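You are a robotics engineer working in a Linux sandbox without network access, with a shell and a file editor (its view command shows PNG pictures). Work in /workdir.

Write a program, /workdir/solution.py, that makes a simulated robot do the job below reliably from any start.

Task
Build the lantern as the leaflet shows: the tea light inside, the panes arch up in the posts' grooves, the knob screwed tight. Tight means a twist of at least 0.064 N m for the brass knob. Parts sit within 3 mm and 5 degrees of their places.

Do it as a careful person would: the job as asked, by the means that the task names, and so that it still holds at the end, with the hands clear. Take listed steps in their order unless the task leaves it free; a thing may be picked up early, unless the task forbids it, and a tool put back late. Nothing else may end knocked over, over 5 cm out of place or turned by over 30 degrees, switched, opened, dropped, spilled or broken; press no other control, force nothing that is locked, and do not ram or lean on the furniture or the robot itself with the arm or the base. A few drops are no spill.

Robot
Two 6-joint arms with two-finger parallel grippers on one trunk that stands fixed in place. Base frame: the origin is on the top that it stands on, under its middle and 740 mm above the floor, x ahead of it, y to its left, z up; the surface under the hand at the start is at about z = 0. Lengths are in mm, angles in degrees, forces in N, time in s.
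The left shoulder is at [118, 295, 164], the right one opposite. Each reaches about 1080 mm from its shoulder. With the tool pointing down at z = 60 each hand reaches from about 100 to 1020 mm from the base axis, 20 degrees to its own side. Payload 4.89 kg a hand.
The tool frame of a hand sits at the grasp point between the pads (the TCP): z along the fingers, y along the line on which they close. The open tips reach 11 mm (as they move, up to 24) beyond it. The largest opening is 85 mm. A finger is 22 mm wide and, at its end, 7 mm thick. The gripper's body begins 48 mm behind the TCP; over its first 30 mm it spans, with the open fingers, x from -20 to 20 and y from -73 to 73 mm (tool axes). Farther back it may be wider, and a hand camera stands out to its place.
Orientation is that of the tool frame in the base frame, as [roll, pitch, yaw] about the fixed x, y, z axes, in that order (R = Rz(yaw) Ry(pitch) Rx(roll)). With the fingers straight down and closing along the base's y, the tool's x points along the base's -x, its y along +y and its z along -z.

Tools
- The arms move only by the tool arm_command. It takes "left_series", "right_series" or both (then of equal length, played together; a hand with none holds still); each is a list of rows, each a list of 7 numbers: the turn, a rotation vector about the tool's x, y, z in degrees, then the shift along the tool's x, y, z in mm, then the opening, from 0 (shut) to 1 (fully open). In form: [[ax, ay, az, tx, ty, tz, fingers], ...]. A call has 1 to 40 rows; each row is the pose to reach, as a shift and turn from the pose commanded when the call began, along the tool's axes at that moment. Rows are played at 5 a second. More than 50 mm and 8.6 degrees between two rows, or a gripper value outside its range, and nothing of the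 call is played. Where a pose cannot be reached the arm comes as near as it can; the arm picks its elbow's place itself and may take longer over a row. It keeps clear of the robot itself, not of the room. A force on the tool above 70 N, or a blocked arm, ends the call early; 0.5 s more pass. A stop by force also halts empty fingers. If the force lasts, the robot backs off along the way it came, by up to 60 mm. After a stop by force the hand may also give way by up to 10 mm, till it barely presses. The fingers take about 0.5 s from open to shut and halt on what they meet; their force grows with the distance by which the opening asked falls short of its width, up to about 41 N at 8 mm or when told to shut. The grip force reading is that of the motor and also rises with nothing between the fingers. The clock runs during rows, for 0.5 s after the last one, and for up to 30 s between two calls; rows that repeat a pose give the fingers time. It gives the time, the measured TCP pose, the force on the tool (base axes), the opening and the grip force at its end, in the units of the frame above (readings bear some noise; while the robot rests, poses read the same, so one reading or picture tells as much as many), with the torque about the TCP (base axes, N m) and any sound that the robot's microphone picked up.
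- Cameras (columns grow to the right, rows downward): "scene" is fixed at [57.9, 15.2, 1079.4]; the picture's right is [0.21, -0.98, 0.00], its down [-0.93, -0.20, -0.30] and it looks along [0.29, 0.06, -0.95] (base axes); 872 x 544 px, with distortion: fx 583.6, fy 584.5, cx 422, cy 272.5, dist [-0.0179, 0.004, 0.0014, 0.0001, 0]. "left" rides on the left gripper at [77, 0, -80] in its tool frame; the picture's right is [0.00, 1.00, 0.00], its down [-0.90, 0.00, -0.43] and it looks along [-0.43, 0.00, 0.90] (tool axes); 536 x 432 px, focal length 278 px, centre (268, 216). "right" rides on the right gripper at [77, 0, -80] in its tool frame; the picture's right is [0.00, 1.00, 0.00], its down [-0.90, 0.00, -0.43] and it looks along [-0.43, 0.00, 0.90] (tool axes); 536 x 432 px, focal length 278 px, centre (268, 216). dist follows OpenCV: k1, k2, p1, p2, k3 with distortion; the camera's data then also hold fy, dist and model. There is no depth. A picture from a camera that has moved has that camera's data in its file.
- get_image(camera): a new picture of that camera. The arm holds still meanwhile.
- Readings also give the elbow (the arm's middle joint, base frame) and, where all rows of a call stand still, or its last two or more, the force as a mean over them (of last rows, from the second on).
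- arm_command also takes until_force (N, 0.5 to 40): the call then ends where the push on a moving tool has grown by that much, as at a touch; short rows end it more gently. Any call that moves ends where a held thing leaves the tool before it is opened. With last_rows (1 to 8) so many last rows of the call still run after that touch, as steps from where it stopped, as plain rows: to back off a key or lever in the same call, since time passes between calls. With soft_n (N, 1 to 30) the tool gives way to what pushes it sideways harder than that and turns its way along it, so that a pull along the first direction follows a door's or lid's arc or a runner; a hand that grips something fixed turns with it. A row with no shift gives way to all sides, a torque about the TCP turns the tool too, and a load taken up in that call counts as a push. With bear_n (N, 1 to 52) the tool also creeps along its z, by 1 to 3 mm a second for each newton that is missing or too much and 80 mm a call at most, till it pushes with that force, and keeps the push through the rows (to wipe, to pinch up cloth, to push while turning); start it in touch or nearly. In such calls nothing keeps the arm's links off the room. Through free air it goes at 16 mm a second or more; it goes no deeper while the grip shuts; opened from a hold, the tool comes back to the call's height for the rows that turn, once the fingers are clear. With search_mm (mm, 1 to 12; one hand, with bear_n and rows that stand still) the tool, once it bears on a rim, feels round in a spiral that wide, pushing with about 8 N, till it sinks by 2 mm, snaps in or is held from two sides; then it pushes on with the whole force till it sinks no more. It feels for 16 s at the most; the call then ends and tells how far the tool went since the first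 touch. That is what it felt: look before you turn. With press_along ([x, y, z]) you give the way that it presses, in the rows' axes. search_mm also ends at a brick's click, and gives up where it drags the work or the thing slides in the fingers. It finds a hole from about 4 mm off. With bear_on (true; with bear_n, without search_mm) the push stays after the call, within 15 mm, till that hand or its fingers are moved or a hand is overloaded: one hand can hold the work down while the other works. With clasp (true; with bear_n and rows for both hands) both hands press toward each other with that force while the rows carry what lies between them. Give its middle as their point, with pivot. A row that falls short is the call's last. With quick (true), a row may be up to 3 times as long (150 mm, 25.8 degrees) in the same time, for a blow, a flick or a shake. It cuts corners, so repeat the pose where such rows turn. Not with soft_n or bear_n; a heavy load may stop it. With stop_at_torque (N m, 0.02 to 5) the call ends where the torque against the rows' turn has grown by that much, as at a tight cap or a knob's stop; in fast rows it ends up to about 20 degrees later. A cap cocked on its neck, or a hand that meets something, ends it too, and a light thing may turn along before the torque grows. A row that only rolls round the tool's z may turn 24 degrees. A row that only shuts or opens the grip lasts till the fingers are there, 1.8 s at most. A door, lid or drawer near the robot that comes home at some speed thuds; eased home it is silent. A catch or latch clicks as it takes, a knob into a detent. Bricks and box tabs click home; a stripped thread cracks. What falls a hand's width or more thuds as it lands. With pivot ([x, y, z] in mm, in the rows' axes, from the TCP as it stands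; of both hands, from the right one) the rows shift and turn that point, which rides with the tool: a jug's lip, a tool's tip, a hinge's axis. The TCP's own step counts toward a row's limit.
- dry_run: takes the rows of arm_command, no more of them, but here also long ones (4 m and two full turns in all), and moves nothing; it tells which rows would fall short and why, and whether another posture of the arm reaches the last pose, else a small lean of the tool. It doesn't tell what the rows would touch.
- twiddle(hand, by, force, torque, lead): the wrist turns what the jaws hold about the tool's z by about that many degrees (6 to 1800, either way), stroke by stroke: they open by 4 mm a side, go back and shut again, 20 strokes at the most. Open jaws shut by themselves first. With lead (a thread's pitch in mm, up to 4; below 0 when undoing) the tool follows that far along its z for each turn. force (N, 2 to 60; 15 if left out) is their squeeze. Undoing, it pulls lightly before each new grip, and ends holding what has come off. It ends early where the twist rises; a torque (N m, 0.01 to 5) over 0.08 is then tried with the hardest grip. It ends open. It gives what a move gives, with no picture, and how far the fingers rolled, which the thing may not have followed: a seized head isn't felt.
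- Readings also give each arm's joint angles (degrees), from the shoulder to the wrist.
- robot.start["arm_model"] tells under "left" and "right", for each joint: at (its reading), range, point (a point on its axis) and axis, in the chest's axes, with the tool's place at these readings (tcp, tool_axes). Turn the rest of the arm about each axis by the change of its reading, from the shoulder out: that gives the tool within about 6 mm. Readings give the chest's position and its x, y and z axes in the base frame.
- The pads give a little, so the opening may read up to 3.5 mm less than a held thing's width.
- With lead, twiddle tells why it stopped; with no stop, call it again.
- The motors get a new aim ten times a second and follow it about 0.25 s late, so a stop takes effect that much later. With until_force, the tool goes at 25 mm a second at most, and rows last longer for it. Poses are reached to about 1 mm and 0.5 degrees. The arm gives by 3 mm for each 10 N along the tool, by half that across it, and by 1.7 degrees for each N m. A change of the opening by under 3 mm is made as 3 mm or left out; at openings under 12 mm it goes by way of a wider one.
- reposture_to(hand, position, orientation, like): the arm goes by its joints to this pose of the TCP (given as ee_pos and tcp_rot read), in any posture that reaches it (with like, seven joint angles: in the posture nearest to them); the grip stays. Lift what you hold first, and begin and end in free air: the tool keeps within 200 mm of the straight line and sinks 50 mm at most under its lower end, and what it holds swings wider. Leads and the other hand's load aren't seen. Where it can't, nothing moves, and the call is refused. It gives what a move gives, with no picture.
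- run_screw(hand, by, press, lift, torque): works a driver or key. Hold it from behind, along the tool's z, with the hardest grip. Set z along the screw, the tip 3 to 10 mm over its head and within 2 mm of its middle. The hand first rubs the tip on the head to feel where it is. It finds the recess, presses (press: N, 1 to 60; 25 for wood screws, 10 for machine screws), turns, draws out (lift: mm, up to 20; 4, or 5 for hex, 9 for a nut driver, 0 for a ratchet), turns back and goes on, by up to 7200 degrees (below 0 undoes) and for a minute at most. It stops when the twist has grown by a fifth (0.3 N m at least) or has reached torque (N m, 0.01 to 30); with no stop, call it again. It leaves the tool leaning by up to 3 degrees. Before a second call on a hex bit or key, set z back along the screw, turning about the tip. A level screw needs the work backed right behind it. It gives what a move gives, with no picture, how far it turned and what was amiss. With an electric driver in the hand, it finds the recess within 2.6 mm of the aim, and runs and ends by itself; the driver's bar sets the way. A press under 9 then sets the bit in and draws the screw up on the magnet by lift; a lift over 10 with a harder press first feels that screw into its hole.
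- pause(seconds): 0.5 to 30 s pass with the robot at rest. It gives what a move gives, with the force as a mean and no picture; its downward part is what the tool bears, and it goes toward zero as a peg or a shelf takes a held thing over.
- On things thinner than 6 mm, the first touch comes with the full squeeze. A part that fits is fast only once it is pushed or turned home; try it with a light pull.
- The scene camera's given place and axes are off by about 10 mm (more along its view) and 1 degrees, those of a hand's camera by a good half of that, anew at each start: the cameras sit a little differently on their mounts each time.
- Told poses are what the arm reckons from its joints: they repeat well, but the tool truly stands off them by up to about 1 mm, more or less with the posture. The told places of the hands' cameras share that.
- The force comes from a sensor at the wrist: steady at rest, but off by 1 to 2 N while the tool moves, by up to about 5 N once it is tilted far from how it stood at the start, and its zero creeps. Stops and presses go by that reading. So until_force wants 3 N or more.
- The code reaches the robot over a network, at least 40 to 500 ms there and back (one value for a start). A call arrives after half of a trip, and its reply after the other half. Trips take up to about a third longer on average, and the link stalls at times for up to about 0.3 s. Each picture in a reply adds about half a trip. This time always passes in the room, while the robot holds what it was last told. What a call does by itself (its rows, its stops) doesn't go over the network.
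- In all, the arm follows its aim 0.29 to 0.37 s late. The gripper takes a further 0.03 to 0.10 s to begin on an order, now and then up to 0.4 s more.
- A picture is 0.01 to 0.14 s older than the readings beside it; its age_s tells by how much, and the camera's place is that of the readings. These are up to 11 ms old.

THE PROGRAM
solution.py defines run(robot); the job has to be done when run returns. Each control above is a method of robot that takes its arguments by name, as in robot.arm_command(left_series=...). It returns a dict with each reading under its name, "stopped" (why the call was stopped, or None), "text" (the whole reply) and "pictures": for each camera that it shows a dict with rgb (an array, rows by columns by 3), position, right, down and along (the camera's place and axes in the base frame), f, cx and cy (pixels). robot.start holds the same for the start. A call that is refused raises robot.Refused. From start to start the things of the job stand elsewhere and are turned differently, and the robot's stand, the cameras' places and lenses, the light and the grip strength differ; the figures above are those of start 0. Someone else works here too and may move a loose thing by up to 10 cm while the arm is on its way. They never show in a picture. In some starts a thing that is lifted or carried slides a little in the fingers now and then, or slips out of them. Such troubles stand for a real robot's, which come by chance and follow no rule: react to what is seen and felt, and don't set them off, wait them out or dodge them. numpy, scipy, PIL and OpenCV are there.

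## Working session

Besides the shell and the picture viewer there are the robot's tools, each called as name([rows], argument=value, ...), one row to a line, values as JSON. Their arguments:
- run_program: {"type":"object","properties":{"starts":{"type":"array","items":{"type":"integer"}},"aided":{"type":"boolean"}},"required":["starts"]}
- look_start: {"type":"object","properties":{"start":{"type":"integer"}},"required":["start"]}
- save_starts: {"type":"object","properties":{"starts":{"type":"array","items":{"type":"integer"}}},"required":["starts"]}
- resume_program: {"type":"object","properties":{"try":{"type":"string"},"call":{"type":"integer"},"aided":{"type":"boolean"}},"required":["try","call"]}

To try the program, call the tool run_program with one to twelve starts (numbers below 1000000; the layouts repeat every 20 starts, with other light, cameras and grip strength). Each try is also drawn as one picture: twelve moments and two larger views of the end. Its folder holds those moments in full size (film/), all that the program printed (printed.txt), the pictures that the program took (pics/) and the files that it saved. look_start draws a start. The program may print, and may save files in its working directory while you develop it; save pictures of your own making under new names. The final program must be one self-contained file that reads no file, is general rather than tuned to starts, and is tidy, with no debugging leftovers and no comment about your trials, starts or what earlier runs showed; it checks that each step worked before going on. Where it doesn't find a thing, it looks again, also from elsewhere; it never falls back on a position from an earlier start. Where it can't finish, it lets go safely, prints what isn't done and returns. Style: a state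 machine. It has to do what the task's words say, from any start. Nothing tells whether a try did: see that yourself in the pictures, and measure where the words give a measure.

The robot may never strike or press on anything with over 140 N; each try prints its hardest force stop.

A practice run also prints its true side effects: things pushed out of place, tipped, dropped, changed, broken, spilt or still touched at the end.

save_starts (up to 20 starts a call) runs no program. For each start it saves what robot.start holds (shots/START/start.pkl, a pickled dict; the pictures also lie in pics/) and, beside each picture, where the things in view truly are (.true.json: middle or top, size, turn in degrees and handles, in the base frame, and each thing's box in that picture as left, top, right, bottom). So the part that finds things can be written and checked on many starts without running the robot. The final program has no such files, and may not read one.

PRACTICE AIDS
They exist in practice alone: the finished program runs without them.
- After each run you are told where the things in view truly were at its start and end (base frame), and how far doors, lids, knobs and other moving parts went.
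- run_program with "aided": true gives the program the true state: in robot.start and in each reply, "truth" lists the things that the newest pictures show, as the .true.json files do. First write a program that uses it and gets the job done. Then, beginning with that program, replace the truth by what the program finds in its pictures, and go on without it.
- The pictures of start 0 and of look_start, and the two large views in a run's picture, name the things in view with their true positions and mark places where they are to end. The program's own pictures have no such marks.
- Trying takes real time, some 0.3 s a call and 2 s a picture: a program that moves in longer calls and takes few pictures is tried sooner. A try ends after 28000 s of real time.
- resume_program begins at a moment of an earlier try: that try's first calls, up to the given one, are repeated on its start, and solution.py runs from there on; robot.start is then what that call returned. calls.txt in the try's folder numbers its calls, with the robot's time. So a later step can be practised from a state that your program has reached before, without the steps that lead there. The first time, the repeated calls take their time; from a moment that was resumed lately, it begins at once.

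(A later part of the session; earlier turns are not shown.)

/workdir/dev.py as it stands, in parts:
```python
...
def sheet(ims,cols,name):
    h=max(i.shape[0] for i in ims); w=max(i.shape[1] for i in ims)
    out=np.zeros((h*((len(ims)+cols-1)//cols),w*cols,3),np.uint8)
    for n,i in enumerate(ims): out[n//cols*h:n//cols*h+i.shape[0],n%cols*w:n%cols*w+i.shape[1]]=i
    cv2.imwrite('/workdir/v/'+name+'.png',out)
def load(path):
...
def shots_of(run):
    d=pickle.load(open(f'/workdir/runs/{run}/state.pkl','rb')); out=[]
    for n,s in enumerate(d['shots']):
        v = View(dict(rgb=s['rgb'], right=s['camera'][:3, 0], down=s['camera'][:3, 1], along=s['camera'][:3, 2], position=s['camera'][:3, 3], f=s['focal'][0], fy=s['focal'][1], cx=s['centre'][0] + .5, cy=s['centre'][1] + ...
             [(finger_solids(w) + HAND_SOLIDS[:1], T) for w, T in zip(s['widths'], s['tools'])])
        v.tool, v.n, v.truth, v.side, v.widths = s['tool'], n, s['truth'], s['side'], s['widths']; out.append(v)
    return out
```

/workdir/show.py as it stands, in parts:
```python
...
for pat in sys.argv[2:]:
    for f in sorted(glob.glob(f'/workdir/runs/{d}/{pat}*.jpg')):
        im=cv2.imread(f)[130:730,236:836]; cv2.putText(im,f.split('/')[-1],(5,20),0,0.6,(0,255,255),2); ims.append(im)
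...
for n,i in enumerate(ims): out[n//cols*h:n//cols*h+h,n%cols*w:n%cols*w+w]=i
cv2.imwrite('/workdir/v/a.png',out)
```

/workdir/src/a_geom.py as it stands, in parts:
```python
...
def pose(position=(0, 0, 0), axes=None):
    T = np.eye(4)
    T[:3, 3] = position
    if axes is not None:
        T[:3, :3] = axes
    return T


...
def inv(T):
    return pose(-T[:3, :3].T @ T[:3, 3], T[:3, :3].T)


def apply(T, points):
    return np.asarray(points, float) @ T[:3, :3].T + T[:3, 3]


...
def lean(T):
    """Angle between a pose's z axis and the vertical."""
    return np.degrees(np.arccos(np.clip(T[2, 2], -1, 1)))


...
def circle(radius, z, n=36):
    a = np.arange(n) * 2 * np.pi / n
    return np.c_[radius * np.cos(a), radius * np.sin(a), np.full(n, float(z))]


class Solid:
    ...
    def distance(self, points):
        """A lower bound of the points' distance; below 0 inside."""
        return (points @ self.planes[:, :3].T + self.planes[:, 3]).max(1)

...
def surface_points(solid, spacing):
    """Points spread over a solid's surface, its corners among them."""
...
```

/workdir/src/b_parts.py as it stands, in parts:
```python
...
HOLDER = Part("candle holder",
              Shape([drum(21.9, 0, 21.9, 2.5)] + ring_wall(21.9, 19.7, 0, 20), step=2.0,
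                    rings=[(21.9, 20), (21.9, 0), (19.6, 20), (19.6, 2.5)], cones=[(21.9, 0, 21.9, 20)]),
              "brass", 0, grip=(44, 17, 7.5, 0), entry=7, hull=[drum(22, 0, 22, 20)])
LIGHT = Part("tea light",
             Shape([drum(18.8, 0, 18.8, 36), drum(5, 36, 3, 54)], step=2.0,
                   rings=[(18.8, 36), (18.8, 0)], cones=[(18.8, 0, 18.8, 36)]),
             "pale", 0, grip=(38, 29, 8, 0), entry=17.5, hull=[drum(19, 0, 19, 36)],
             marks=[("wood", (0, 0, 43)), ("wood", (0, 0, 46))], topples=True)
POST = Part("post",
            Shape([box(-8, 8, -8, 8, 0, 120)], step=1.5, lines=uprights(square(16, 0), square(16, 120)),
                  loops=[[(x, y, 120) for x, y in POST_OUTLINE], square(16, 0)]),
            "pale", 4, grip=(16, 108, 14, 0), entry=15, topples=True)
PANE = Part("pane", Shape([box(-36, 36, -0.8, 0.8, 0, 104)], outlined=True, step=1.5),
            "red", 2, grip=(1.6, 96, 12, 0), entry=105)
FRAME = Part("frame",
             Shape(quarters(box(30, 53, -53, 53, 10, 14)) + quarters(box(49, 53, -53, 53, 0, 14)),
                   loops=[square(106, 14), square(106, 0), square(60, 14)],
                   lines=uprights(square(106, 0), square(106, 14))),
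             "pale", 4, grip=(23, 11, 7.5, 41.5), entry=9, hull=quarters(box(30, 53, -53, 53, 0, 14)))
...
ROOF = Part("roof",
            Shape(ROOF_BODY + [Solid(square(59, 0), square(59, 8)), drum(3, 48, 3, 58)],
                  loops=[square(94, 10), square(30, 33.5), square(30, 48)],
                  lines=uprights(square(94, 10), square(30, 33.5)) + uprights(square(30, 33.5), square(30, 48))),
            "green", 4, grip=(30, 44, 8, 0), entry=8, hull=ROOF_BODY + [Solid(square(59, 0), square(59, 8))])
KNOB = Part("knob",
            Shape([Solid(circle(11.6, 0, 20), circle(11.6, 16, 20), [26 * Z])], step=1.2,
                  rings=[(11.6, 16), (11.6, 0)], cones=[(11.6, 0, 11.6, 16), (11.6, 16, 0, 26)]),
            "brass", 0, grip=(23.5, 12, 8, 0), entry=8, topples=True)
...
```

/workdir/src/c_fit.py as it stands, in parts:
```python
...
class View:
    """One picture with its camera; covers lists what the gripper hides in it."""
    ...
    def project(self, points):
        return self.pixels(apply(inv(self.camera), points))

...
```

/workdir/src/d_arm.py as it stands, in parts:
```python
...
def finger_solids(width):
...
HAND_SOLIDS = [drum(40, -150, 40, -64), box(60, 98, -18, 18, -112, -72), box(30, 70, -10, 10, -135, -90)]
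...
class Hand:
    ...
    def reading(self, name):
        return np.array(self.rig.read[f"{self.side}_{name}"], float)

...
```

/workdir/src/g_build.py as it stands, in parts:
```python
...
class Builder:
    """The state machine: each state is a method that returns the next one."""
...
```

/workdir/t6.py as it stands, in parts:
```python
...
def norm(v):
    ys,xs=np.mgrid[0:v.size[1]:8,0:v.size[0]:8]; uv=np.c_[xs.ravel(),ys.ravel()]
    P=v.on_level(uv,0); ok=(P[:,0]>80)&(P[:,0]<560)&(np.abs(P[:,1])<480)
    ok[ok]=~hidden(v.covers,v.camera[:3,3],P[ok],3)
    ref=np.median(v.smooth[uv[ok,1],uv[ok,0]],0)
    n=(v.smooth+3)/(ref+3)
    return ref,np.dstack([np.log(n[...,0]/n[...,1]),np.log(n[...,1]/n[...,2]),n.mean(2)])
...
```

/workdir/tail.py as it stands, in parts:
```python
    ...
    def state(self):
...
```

```bash
cd /workdir && for s in 11 6; do echo == $s; sed -n '/\[find\].*pane/,/\[find\].*frame/p' runs/013_start$s/printed.txt | sed '/\[find\].*frame/q' | cut -c1-125 | sed 's/ sd .*//' | grep -v '^\[\(find\|choose\|approach\|release\|verify\)' | head -$((s==11?200:42)) | tail -$((s==11?52:42)); done
```

```text
== 11
   at [ 381.15 -319.77   61.  ] lean 0.0 yaw 90.2 [([378.0, -320.0, 61.0], 2, -90.0)]
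     fit in_rack pic 72 [ 0.1  -1.01 -0.57 -2.2  -0.13 -0.08] sup 0.94/162
   at [ 382.16 -319.66   60.43] lean 0.0 yaw 90.1 [([378.0, -320.0, 61.0], 2, -90.0)]
[grasp] call 247 t=386 pane right
     fit in_rack pic 73 [ 0.1   0.38  0.5  -2.19 -0.3   0.3 ] sup 0.95/327
[carry] call 251 t=393 pane right
[insert] call 253 t=398 pane right
     true-held [-0.08  0.46  0.83] tilt 0 vs 0.1 w 2.0
     fit seat_in pic 76 [ 0.26 -0.08 -0.02 -0.   -0.01 -0.04] sup 0.94/281
     fit seat_in pic 76 [-0.29 -0.24  0.    0.08  0.07 -0.63] sup 0.98/248
     fit seat_in pic 76 [-0.16 -0.07  0.04  0.22  0.07  0.36] sup 0.88/173
     fit check_hold pic 76 [-1.    0.19  0.6   0.1   0.27  0.55] sup 0.90/358
     fit check_hold pic 76 [-1.1   0.19  0.63  0.1   0.34  0.57] sup 0.90/358
     true-held [ 0.91  0.24 -0.07] tilt 1 vs 0.3 w 2.0
     fit seat_in pic 78 [ 0.31 -0.26 -0.15 -0.03 -0.01 -0.01] sup 0.94/285
     fit seat_in pic 78 [-0.17 -0.24  0.16  0.06 -0.   -0.47] sup 0.98/256
     fit seat_in pic 78 [-0.1  -0.1   0.05  0.23  0.05  0.31] sup 0.90/163
     fit check_hold pic 78 [-0.04 -0.22  0.07  0.17  0.12  0.52] sup 0.93/358
     fit check_hold pic 78 [-0.05 -0.22  0.06  0.17  0.13  0.51] sup 0.92/359
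insert pane (0, 0) above 30.5 [-0.5  0.6  0. ]
   at [384.37 -85.18 111.37] lean 0.2 yaw -179.5 [([383.0, -85.0, 106.0], 0, 1.0)]
     fit seat_in pic 80 [ 0.43  0.4  -0.1  -0.04 -0.02  0.01] sup 0.92/258
     fit seat_in pic 80 [-1.36 -1.53 -0.18 -0.41 -0.68  0.02] sup 0.60/321
     fit seat_in pic 80 [-0.17  0.55 -0.19 -0.38 -0.34  0.14] sup 0.78/249
     fit verify pic 80 [-0.1  -1.74  2.75 -1.34 -0.07 -2.34] sup 0.48/125
seated pane [-0.1  -1.74  2.75 -1.34 -0.07 -2.34] 0.48
   at [ 451.15 -319.54   61.  ] lean 0.0 yaw 90.2 [([448.0, -320.0, 61.0], 2, -90.0)]
     fit in_rack pic 81 [ 0.41 -0.74 -0.49 -2.27 -0.09 -0.12] sup 0.94/163
   at [ 451.89 -319.12   60.51] lean 0.0 yaw 90.1 [([448.0, -320.0, 61.0], 2, -90.0)]
[grasp] call 274 t=428 pane right
     fit in_rack pic 82 [ 0.03  0.14  0.07 -2.22 -0.18  0.21] sup 0.95/326
[carry] call 278 t=435 pane right
[insert] call 281 t=443 pane right
     true-held [-0.31  0.16 -0.12] tilt 0 vs 0.1 w 2.0
     fit seat_in pic 85 [-0.32  0.15 -0.61 -0.03  0.02 -0.04] sup 0.94/303
     fit seat_in pic 85 [ 0.8   1.16  0.21  0.07 -0.43  0.48] sup 0.43/307
     fit seat_in pic 85 [-0.6  -0.03  0.17 -0.16  0.2   0.23] sup 0.93/348
     fit check_hold pic 85 [-0.05 -0.06 -0.19 -0.04 -0.22  0.22] sup 0.92/346
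     fit check_hold pic 85 [-0.05 -0.06 -0.22 -0.04 -0.24  0.22] sup 0.92/346
     true-held [-0.08  0.3  -0.13] tilt 1 vs 0.3 w 2.0
     fit seat_in pic 87 [ 0.02  0.21 -0.55 -0.03  0.03  0.07] sup 0.95/305
     fit seat_in pic 87 [ 0.66  1.21  0.23 -0.02 -0.46  0.53] sup 0.40/293
     fit seat_in pic 87 [-0.29  0.14  0.07 -0.19  0.16  0.33] sup 0.92/332
     fit check_hold pic 87 [ 0.17 -0.07  0.47 -0.07  0.16  0.07] sup 0.91/352
     fit check_hold pic 87 [ 0.17 -0.07  0.49 -0.07  0.16  0.06] sup 0.91/352
insert pane (0, 0) above 23.59 [ 1.4  2.5 -0.5]
   at [425.11 -43.58 104.01] lean 0.4 yaw -90.3 [([425.0, -43.0, 104.0], 1, 90.0)]
     fit seat_in pic 89 [-0.13 -0.21 -0.41 -0.01  0.01  0.04] sup 0.86/300
     fit seat_in pic 89 [ 1.45  1.07 -0.01 -0.08  0.22  0.27] sup 0.28/357
     fit seat_in pic 89 [ 0.19  0.22  0.43  2.42  0.08 -0.53] sup 0.90/412
     fit verify pic 89 [-0.33  0.3   2.55  0.37 -0.72  0.51] sup 0.60/164
seated pane [-0.33  0.3   2.55  0.37 -0.72  0.51] 0.5975609756097561
== 6
   at [ 281.15 -259.72   61.  ] lean 0.0 yaw 90.3 [([279.0, -260.0, 61.0], 3, -90.0)]
     fit in_rack pic 54 [-0.34  0.56  0.04 -2.32  0.16 -0.1 ] sup 0.94/164
   at [ 280.59 -260.06   61.04] lean 0.0 yaw 90.2 [([279.0, -260.0, 61.0], 3, -90.0)]
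[grasp] call 195 t=318 pane right
     fit in_rack pic 55 [ 0.01 -0.32  0.07 -2.51  0.12  0.12] sup 0.96/327
[carry] call 199 t=326 pane right
[insert] call 201 t=330 pane right
     true-held [-0.32 -0.38  0.61] tilt 0 vs 0.0 w 1.9
     fit seat_in pic 58 [-0.04  0.2   0.03 -0.02  0.   -0.06] sup 0.94/377
     fit seat_in pic 58 [ 0.25  0.31 -0.48 -0.02 -0.11 -0.34] sup 0.93/426
     fit seat_in pic 58 [ 0.26 -0.13 -0.44 -0.04  0.1  -0.03] sup 0.95/169
     fit check_hold pic 58 [-0.04 -0.58  0.96  0.35  0.14  0.41] sup 0.86/378
     fit check_hold pic 58 [-0.05 -0.6   1.    0.35  0.14  0.44] sup 0.86/378
     true-held [ 0.03  0.28 -1.04] tilt 0 vs 0.5 w 1.9
     fit seat_in pic 60 [ 0.12 -0.07  0.22 -0.02  0.   -0.01] sup 0.97/343
     fit seat_in pic 60 [ 0.27  0.31 -0.26  0.01 -0.13 -0.53] sup 0.93/408
     fit seat_in pic 60 [ 0.19 -0.21 -0.38 -0.11  0.02 -0.1 ] sup 0.98/172
     fit check_hold pic 60 [ 0.08 -0.11  0.08  0.01  0.03  0.19] sup 0.86/387
     fit check_hold pic 60 [ 0.08 -0.11  0.09  0.01  0.02  0.19] sup 0.86/387
insert pane (0, 0) above 15.67 [ 0.4 -0.4 -2.3]
   at [284.51 -54.6   96.87] lean 0.1 yaw 0.1 [([284.0, -54.0, 98.0], 1, 1.0)]
     fit seat_in pic 62 [ 0.   -0.1  -0.27 -0.02  0.01 -0.1 ] sup 0.87/346
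     fit seat_in pic 62 [-1.07 -0.08  0.04 -0.05 -0.89  1.23] sup 0.57/426
     fit seat_in pic 62 [-0.1  -0.96 -0.09  0.99 -0.09 -0.2 ] sup 0.46/180
     fit verify pic 62 [-0.   -0.12 -1.57  0.1   0.02 -1.67] sup 0.40/84
seated pane [-0.   -0.12 -1.57  0.1   0.02 -1.67] 0.40476190476190477
   at [ 351.15 -259.38   61.  ] lean 0.0 yaw 90.3 [([348.0, -260.0, 61.0], 4, -90.0)]
     fit in_rack pic 63 [-0.08  0.01 -0.2  -3.36 -0.02 -0.05] sup 0.92/164
   at [ 351.13 -259.46   60.8 ] lean 0.0 yaw 90.2 [([348.0, -260.0, 61.0], 4, -90.0)]
[grasp] call 222 t=364 pane right
     fit in_rack pic 64 [ 0.13  0.04  0.83 -3.6  -0.21  0.26] sup 0.94/327
[carry] call 226 t=371 pane right
[insert] call 229 t=379 pane right
     true-held [ 0.33 -0.21  3.43] tilt 0 vs 0.3 w 1.9
     fit seat_in pic 67 [ 0.31  0.47  0.12 -0.01 -0.02 -0.07] sup 0.94/384
     fit seat_in pic 67 [-0.03 -0.66 -0.15  0.2  -0.49  0.22] sup 0.53/363
     fit seat_in pic 67 [-0.33  0.5  -0.04  0.32  0.22  0.04] sup 0.65/293
     fit check_hold pic 67 [ 0.57 -0.44  2.02 -0.16 -0.33  0.5 ] sup 0.83/375
     fit check_hold pic 67 [ 0.55 -0.32  2.28 -0.19 -0.26  0.03] sup 0.94/345
     true-held [-0.13  0.19  1.36] tilt 0 vs 0.3 w 1.9
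     fit seat_in pic 69 [ 0.45  0.5   0.26 -0.   -0.01 -0.05] sup 0.95/384
     fit seat_in pic 69 [ 0.08 -0.96  0.12 -0.3  -0.7  -0.14] sup 0.60/348
```

```bash
cd /workdir && cat > t10.py <<'EOF'
from dev import *
import os
# true hold changes while a thing is held
for run in sys.argv[1:]:
    if not os.path.exists(f'runs/{run}/state.pkl'): continue
    d=pickle.load(open(f'runs/{run}/state.pkl','rb')); last=None
    for n,s in enumerate(d['shots']):
        k=s['side']=='right'; w=s['widths'][k]; T=s['tool']
        near=[t for t in s['truth'] or [] if np.linalg.norm(np.array(t['centre'])-T[:3,3])<75 and not any(x in t['name'] for x in ('foot','board','leaflet'))]
        W={'holder':44,'light':37.5,'post':16,'pane':2,'frame':23,'roof':30,'knob':23.6}
        near=[t for t in near if any(a in t['name'] and abs(b-w)<1.3 for a,b in W.items())]
        if not near:
            if last and last[3]==k: last=None
            continue
        t=min(near,key=lambda t:np.linalg.norm(apply(inv(T),t['centre'])[:2])); c=apply(inv(T),t['centre'])
        if last and last[0]==t['name'] and (np.linalg.norm(c-last[1])>1.6 or abs(abs(t['tilt']-(180-lean(T)))-last[2])>1.6): print(run,n,t['name'],'from',last[1],'to',c,'tilt',t['tilt'],'tool',round(180-lean(T),1))
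        last=(t['name'],c,abs(t['tilt']-(180-lean(T))),k)
EOF
python3 t10.py 013_start{0,8,9,10,11,12,13} 012_start{3,4,7} 011_start2
```

```text
013_start0 22 brass candle holder from [ 2.74 -0.54 21.51] to [ 1.36  0.15 22.18] tilt 0 tool 15.6
013_start0 24 brass candle holder from [ 1.   -0.17 21.23] to [ 1.66 -0.44 21.83] tilt 3 tool 14.8
013_start0 36 grooved post from [-0.91  0.39 57.93] to [ 1.2  -0.4  57.82] tilt 0 tool 0.6
013_start0 49 grooved post from [-1.3   0.11 57.82] to [ 0.5   0.3  58.03] tilt 0 tool 0.3
013_start0 101 square lantern frame from [ -1.63 -42.2   21.74] to [  0.4  -42.24  21.16] tilt 0 tool 0.3
013_start8 36 grooved post from [-1.3   0.9  58.48] to [ 0.3   0.   58.38] tilt 0 tool 0.1
013_start9 20 brass candle holder from [-2.25 -0.69 21.46] to [-2.95 -0.63 21.11] tilt 0 tool 26.0
013_start9 50 grooved post from [ 0.19  0.8  57.96] to [-0.4  -1.   58.27] tilt 1 tool 0.4
013_start9 101 square lantern frame from [  1.16 -40.09  23.04] to [  0.68 -42.47  22.67] tilt 0 tool 7.8
013_start9 108 lantern roof from [ 1.08  0.45 30.9 ] to [ 2.4  -1.51 30.42] tilt 0 tool 8.0
013_start12 32 battery tea light from [-0.41  0.39 16.12] to [ 0.   -0.59 16.97] tilt 1 tool 18.6
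013_start12 45 grooved post from [-0.5  -1.   57.78] to [ 1.11 -0.9  57.97] tilt 0 tool 0.7
013_start12 52 grooved post from [ 0.   -0.   58.38] to [-0.89  0.92 61.18] tilt 0 tool 0.4
013_start12 101 square lantern frame from [-0.77 42.07 21.26] to [ 0.34 41.32 20.61] tilt 0 tool 8.1
013_start12 108 lantern roof from [ 1.76  2.13 30.48] to [ 3.22  0.55 30.26] tilt 0 tool 8.0
013_start12 115 brass knob from [ 1.51 -0.22 15.48] to [ 1.05 -0.78 17.07] tilt 1 tool 0.9
012_start3 20 brass candle holder from [-0.71  0.17 20.73] to [-0.03 -1.   21.84] tilt 0 tool 0.1
012_start4 105 lantern roof from [ 0.61 -0.79 30.55] to [-0.31  0.66 30.75] tilt 1 tool 0.4
012_start7 20 brass candle holder from [ 2.4   0.35 23.01] to [ 1.44  0.57 22.94] tilt 0 tool 8.2
012_start7 94 square lantern frame from [  1.27 -41.61  22.64] to [  1.06 -42.09  22.77] tilt 0 tool 16.0
011_start2 29 battery tea light from [ 0.03 -1.34 15.61] to [ 0.17 -0.62 15.68] tilt 2 tool 28.3
011_start2 46 grooved post from [ 0.7   0.12 58.62] to [ 0.09 -0.3  60.32] tilt 0 tool 0.2
```

```bash
cd /workdir && cat > crop.py <<'EOF'
import sys,cv2,glob,numpy as np
# crop.py run scale x0 y0 w h pattern...
d=sys.argv[1]; k=float(sys.argv[2]); x,y,w,h=map(int,sys.argv[3:7]); ims=[]
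for pat in sys.argv[7:]:
    f=sorted(glob.glob(f'/workdir/runs/{d}/{pat}*.jpg'))[-1]
    im=cv2.resize(cv2.imread(f)[y:y+h,x:x+w],None,fx=k,fy=k,interpolation=cv2.INTER_CUBIC); cv2.putText(im,f.split('/')[-1],(5,20),0,0.6,(0,255,255),2); ims.append(im)
cols=min(3 if len(ims)!=4 else 2,len(ims)); h,w=ims[0].shape[:2]
out=np.zeros((h*((len(ims)+cols-1)//cols),w*cols,3),np.uint8)
for n,i in enumerate(ims): out[n//cols*h:n//cols*h+i.shape[0],n%cols*w:n%cols*w+i.shape[1]]=i
cv2.imwrite('/workdir/v/a.png',out)
EOF
python3 crop.py 013_start6 1.4 300 130 480 460 f059_check f060_check f061_verify f062_verify
```

```text
(no output)
```

View /workdir/v/a.png

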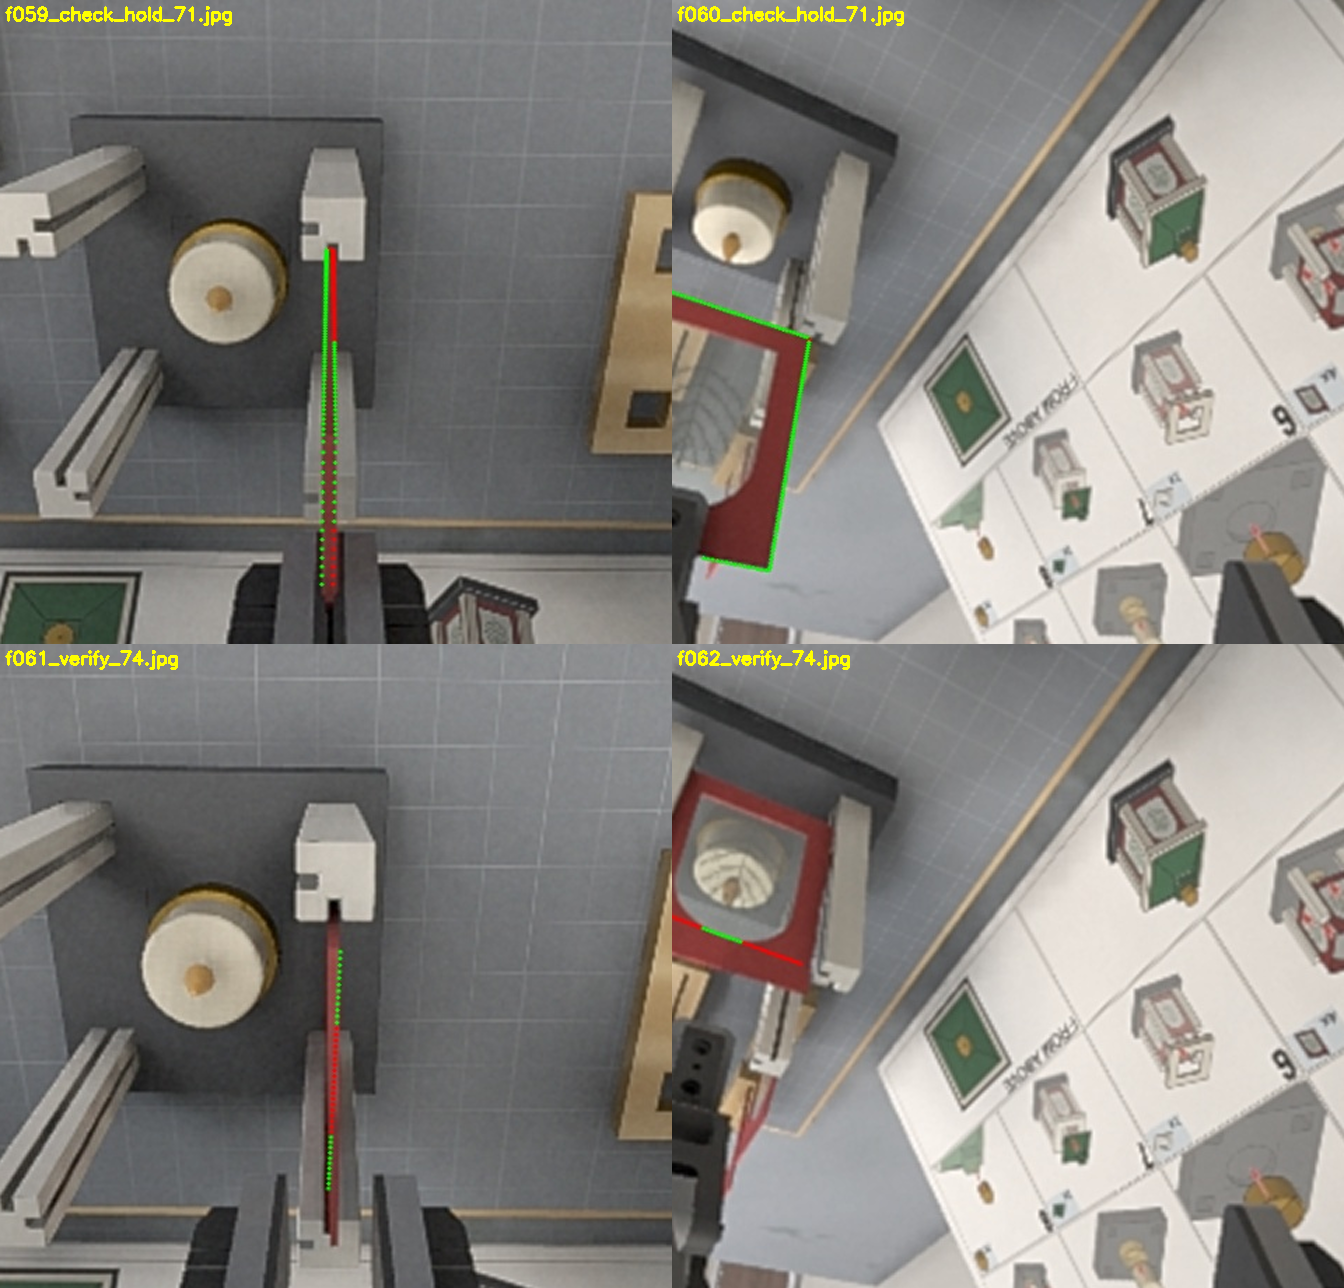

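```bash
cd /workdir && cat > t11.py <<'EOF'
from dev import *
run=sys.argv[1]
d=pickle.load(open(f'runs/{run}/state.pkl','rb'))
foot=[t for s in d['shots'] for t in s['truth'] if 'foot' in t['name']][0]['centre']
for n in map(int,sys.argv[2:]):
    s=d['shots'][n]
    print(n,s['side'],'tool',s['tool'][:3,3]-np.r_[foot[:2],0],'x',s['tool'][:3,0])
    for t in s['truth']:
        c=np.array(t['centre'])-np.r_[foot[:2],0]
        if np.abs(c[:2]).max()<60 and ('post' in t['name'] or 'pane' in t['name']): print('    ',t['name'][-4:],c,t['tilt'],t['yaw'])
print([t for t in s['truth'] if 'pane' in t['name']][0])
EOF
python3 t11.py 013_start11 77 80; grep -n 'pic [5-9][0-9]\|^insert pane' runs/013_start0/printed.txt | sed 's/ sd .*//' | grep -v in_rack | sed -n '1,60p' | cut -c1-110 | grep -B12 -m1 'insert pane'
```

```text
77 right tool [ -0.14 -40.07 250.02] x [-1.   -0.02 -0.01]
     post [ 40. -40.  74.] 0 -90.0
     post [-40.  40.  74.] 0 90.0
     post [-40. -40.  74.] 0 -179.0
     post [40. 40. 74.] 0 0.0
     pane [-40.  -1.  81.] 0 91.0
     pane [ 0. 40. 81.] 0 0.0
     pane [  0. -40. 193.] 1 1.0
80 left tool [ 25.5  206.2  377.54] x [-0.43  0.75 -0.5 ]
     post [ 43. -40.  74.] 3 -90.0
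     post [-42.  40.  74.] 2 90.0
     post [-42. -40.  74.] 3 -180.0
     post [40. 40. 74.] 0 0.0
     pane [-42.  -1.  81.] 2 90.0
     pane [ 0. 40. 81.] 0 0.0
     pane [ -2. -40. 106.] 0 1.0
{'name': 'stamped acetate pane', 'centre': [343.0, -46.0, 81.0], 'size': [72.0, 2.0, 104.0], 'yaw': 90.0, 'tilt': 2, 'foot_top_z': [29.0, 133.0]}
202:     fit seat_in pic 58 [ 0.16  0.23 -0.27  0.06 -0.02 -0.06] sup 0.81/239
203:     fit verify pic 58 [-1.41  0.05  2.69 -0.08 -0.09 -0.2 ] sup 1.00/195
217:     fit seat_in pic 63 [-0.35  0.25 -0.21  0.01  0.01 -0.03] sup 0.89/401
218:     fit seat_in pic 63 [-0.12  0.26 -0.14 -0.04 -0.19 -0.8 ] sup 0.90/422
219:     fit seat_in pic 63 [ 0.03 -0.17  0.16 -0.11  0.12 -0.58] sup 0.95/301
220:     fit check_hold pic 63 [-0.91  0.03  0.26  0.07  0.46 -0.21] sup 0.89/350
221:     fit check_hold pic 63 [-1.09  0.03  0.33  0.08  0.32 -0.22] sup 0.91/351
223:     fit seat_in pic 65 [ 0.07  0.22  0.05  0.01  0.01 -0.04] sup 0.91/368
224:     fit seat_in pic 65 [ 0.28  0.32 -0.1  -0.11 -0.13 -1.08] sup 0.91/423
225:     fit seat_in pic 65 [ 0.36 -0.28 -0.07 -0.05 -0.01 -0.54] sup 0.92/330
226:     fit check_hold pic 65 [ 0.21  0.13  0.25  0.02  0.66 -0.26] sup 0.83/356
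227:     fit check_hold pic 65 [ 0.2   0.13  0.27  0.02  0.67 -0.26] sup 0.83/356
228:insert pane (0, 0) above 15.95 [ 0.  -0.2 -1.6]
```

```bash
cd /workdir && python3 crop.py 013_start11 1.4 300 130 480 460 f077_check f078_check f079_verify f080_verify
```

```text
(no output)
```

View /workdir/v/a.png

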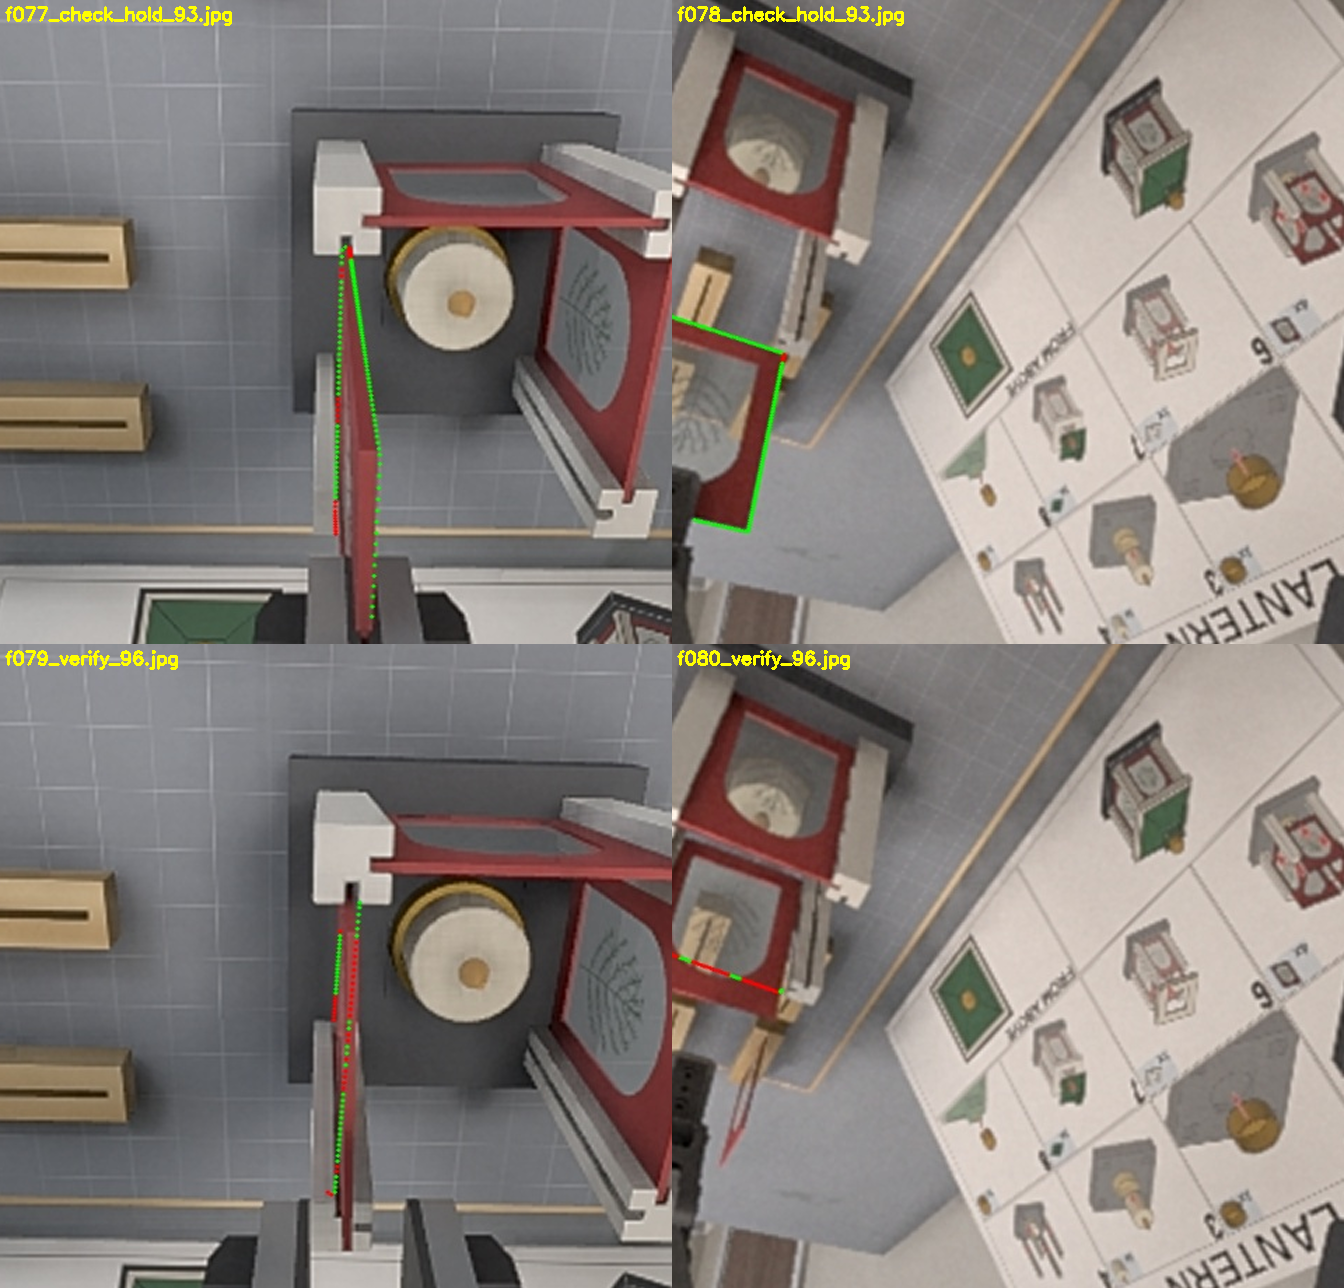

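```bash
cd /workdir && ls runs/013_start5/film runs/013_start8/film | head -40; python3 -c "
import cv2,numpy as np,glob
ims=[]
for r in (5,8):
    fs=sorted(glob.glob(f'runs/013_start{r}/film/*'))
    for f in fs[-2:]:
        i=cv2.imread(f); print(f,i.shape); ims.append(cv2.resize(i,(900,int(900*i.shape[0]/i.shape[1]))))
cv2.imwrite('v/a.png',np.vstack([np.hstack(ims[:2]),np.hstack(ims[2:])]))"; tail -3 runs/013_start5/calls.txt | cut -c1-300
```

```text
runs/013_start5/film:
00_0s.png
01_6s.png
02_22s.png
03_33s.png
04_44s.png
05_61s.png
06_84s.png
07_103s.png
08_117s.png
09_131s.png
10_157s.png
11_167s.png

runs/013_start8/film:
00_0s.png
01_20s.png
02_60s.png
03_94s.png
04_135s.png
05_169s.png
06_236s.png
07_297s.png
08_418s.png
09_516s.png
10_679s.png
11_737s.png
runs/013_start5/film/10_157s.png (400, 640, 3)
runs/013_start5/film/11_167s.png (400, 640, 3)
runs/013_start8/film/10_679s.png (400, 640, 3)
runs/013_start8/film/11_737s.png (400, 640, 3)
121 164.4 s arm_command
122 164.6 s get_image
123 167.2 s arm_command
```

View /workdir/v/a.png

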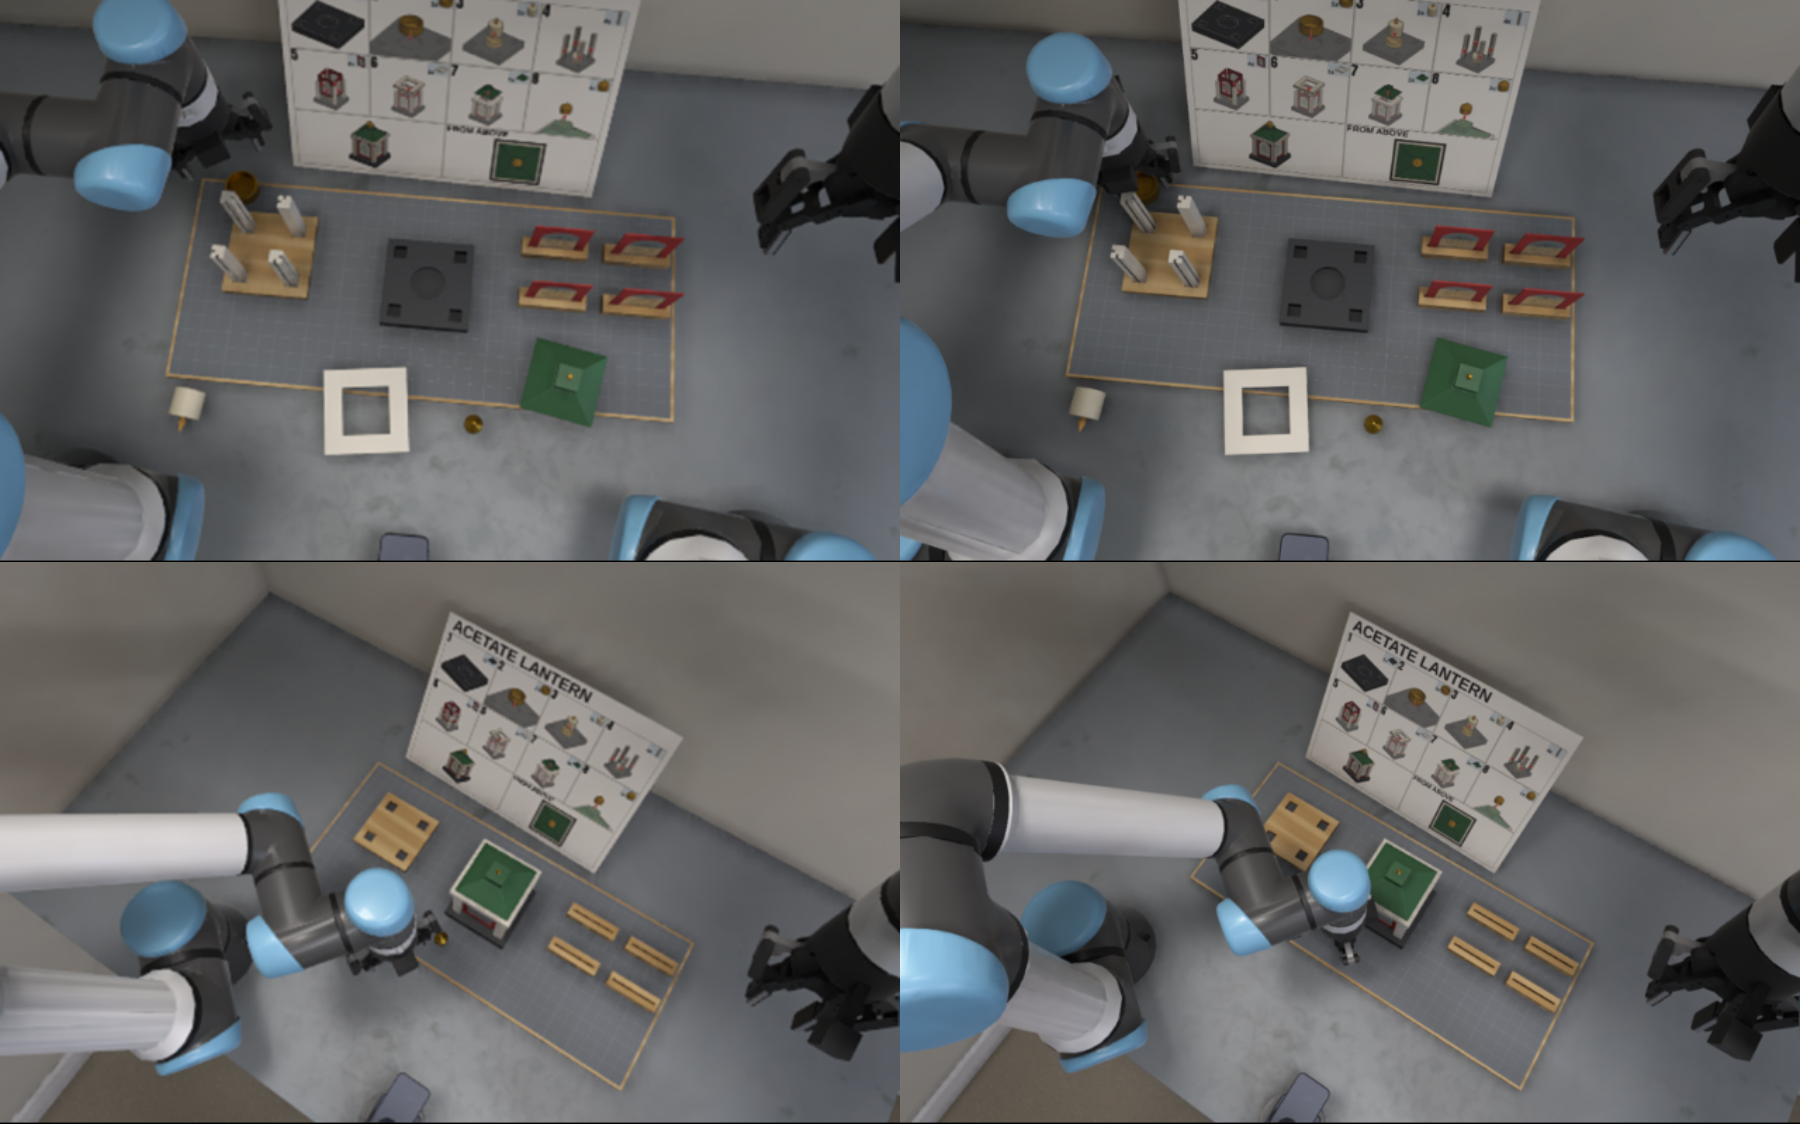

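```bash
cd /workdir && cat >> dev.py <<'EOF'
PARTS = dict((p.name, p) for p in (HOLDER, LIGHT, POST, PANE, FRAME, ROOF, KNOB))
class Dummy:
    class Refused(Exception): pass
    def dry_run(self,**a): return dict(text='ok',stopped=None)
def states(run):
    d=pickle.load(open(f'/workdir/runs/{run}/state.pkl','rb')); return d
def builder(d,call):
    import io
    name,blob,n=d['saved'][call]
    def view_of(n):
        s=d['shots'][n]
        v = View(dict(rgb=s['rgb'], right=s['camera'][:3, 0], down=s['camera'][:3, 1], along=s['camera'][:3, 2], position=s['camera'][:3, 3], f=s['focal'][0], fy=s['focal'][1], cx=s['centre'][0] + .5, cy=s['centre'][1] + .5),
             [(finger_solids(w) + HAND_SOLIDS[:1], T) for w, T in zip(s['widths'], s['tools'])])
        v.tool, v.n, v.truth, v.side = s['tool'], n, s['truth'], s['side']; return v
    class Get(pickle.Unpickler):
        def persistent_load(self, p):
            return {'part': lambda: PARTS[p[1]], 'robot': lambda: Dummy() if p[1] else Dummy.Refused, 'class': lambda: globals()[p[1]], 'view': lambda: view_of(p[1]) if p[1] >= 0 else None}[p[0]]()
    b = Builder.__new__(Builder); b.__dict__.update(Get(io.BytesIO(blob)).load()); b.name=name; b.nshots=n; b.view_of=view_of
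    return b
EOF
cat > t12.py <<'EOF'
from dev import *
for run,calls in (('013_start5',(63,75,87)),('013_start8',(376,388,400))):
    d=states(run)
    for c in calls:
        b=builder(d,c); h=b.hand; T=h.tool
        print(run,c,b.name,'tool',T[:3,3],'goal',(b.thing.pose@b.grip)[:3,3],'lean',180-lean(T),'w',h.width,'F',T[:3,:3].T@h.force,'M',T[:3,:3].T@h.reading('moment'))
        for t in b.world.things:
            if t.pose is None or t is b.thing: continue
            P=apply(inv(T)@t.pose,np.vstack([surface_points(s,2) for s in t.part.hull]))
            D=np.min([s.distance(P) for s in finger_solids(h.width)+HAND_SOLIDS],0)
            if D.min()<25: print('   ',t.part.name,D.min().round(1),P[D.argmin()], 'closest to axis', P[(P[:,2]<-40)][np.hypot(*P[P[:,2]<-40,:2].T).argmin()] if (P[:,2]<-40).any() else '')
EOF
python3 t12.py
```

```text
013_start5 63 recover tool [502.2 272.6  45.4] goal [501.48 272.24  40.96] lean 0.2236067429085722 w 62.4 F [ 0.14  0.24 -1.  ] M [ 0.06 -0.03  0.02]
    post 10.1 [-49.73  -3.43 -53.91] closest to axis [-49.68  -3.4  -40.14]
013_start5 75 recover tool [501.6 272.3  45.6] goal [501.32 272.27  41.05] lean 0.28284246877370833 w 62.4 F [ 0.12 -0.06 -1.7 ] M [ 0.01 -0.04 -0.  ]
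    post 9.4 [-49.1   -2.84 -55.7 ] closest to axis [-49.06  -2.89 -41.93]
013_start5 87 recover tool [501.4 272.3  45.5] goal [501.28 272.24  40.63] lean 0.223606742554864 w 62.4 F [-0.07 -0.12 -0.9 ] M [ 0.   -0.01  0.02]
    post 9.3 [-48.92  -3.   -55.78] closest to axis [-48.86  -2.97 -40.04]
013_start8 376 recover tool [285.7   93.9   54.98] goal [285.37  94.63  37.27] lean 0.14142129216673993 w 41.2 F [ 0.35  0.08 -0.8 ] M [ 0.   -0.07 -0.03]
    frame 4.8 [-23.82  41.28 -84.14] closest to axis [-33.15  31.19 -82.84]
    roof 11.7 [-41.6   30.88 -85.94] closest to axis [-37.61  35.19 -85.94]
    post 10.8 [-41.06  30.05 -71.28] closest to axis [-36.95  34.46 -79.15]
    pane 23.0 [-45.68  42.7  -78.18] closest to axis [-45.68  42.7  -78.18]
    pane 18.0 [-45.87  35.46 -68.41] closest to axis [-44.33  37.09 -78.16]
013_start8 388 recover tool [285.8   93.2   54.38] goal [285.59  94.27  36.84] lean 0.28284245189712465 w 42.0 F [ 0.41  0.58 -0.8 ] M [ 0.04 -0.09 -0.03]
    frame 3.7 [-22.71  42.64 -70.39] closest to axis [-33.43  31.56 -70.4 ]
    roof 12.2 [-31.25  42.55 -85.37] closest to axis [-37.1   36.5  -85.37]
    post 10.6 [-29.6   42.34 -18.39] closest to axis [-37.15  34.69 -40.03]
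    pane 23.3 [-44.42  44.44 -40.94] closest to axis [-44.42  44.44 -40.94]
    pane 18.5 [-44.79  37.21 -49.09] closest to axis [-43.2   38.8  -41.05]
013_start8 400 recover tool [285.7   93.4   54.18] goal [285.63  94.38  36.9 ] lean 0.5099016852516627 w 42.0 F [-0.21  0.35 -0.3 ] M [ 0.06 -0.01 -0.01]
    frame 3.5 [-22.55  42.83 -70.55] closest to axis [-32.32  33.08 -70.48]
    roof 12.2 [-31.16  42.87 -85.48] closest to axis [-37.12  36.92 -85.44]
    post 10.2 [-29.17  42.75 -18.51] closest to axis [-35.67  36.49 -40.1 ]
    pane 23.5 [-42.94  46.19 -41.09] closest to axis [-44.07  45.06 -40.99]
    pane 18.8 [-42.99  39.42 -46.98] closest to axis [-42.94  39.41 -41.1 ]
```

```bash
cd /workdir && cat > t13.py <<'EOF'
from dev import *
d=states('012_start3'); vs=shots_of('012_start3'); ims=[]
for n in (62,71,80,89):
    v=vs[n]; T=d['shots'][n]['tools'][1]; k=3
    im=cv2.resize((255*(v.rgb[:,:,::-1]/255.)**0.55).astype(np.uint8),None,fx=k,fy=k,interpolation=cv2.INTER_CUBIC)
    for r,z,c in ((40,-64,(0,255,0)),(50,-84,(0,0,255)),(50,-150,(0,255,255)),(50,-200,(255,0,255))):
        for q in v.project(apply(T,circle(r,z,60))): cv2.circle(im,tuple(np.round((q+.5)*k).astype(int)),2,c,-1)
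    for s in HAND_SOLIDS[1:]:
        for q in v.project(apply(T,s.corners)): cv2.circle(im,tuple(np.round((q+.5)*k).astype(int)),3,(255,255,0),-1)
    ims.append(im[600:,350:1250])
sheet(ims,2,'a')
EOF
python3 t13.py
```

```text
(no output)
```

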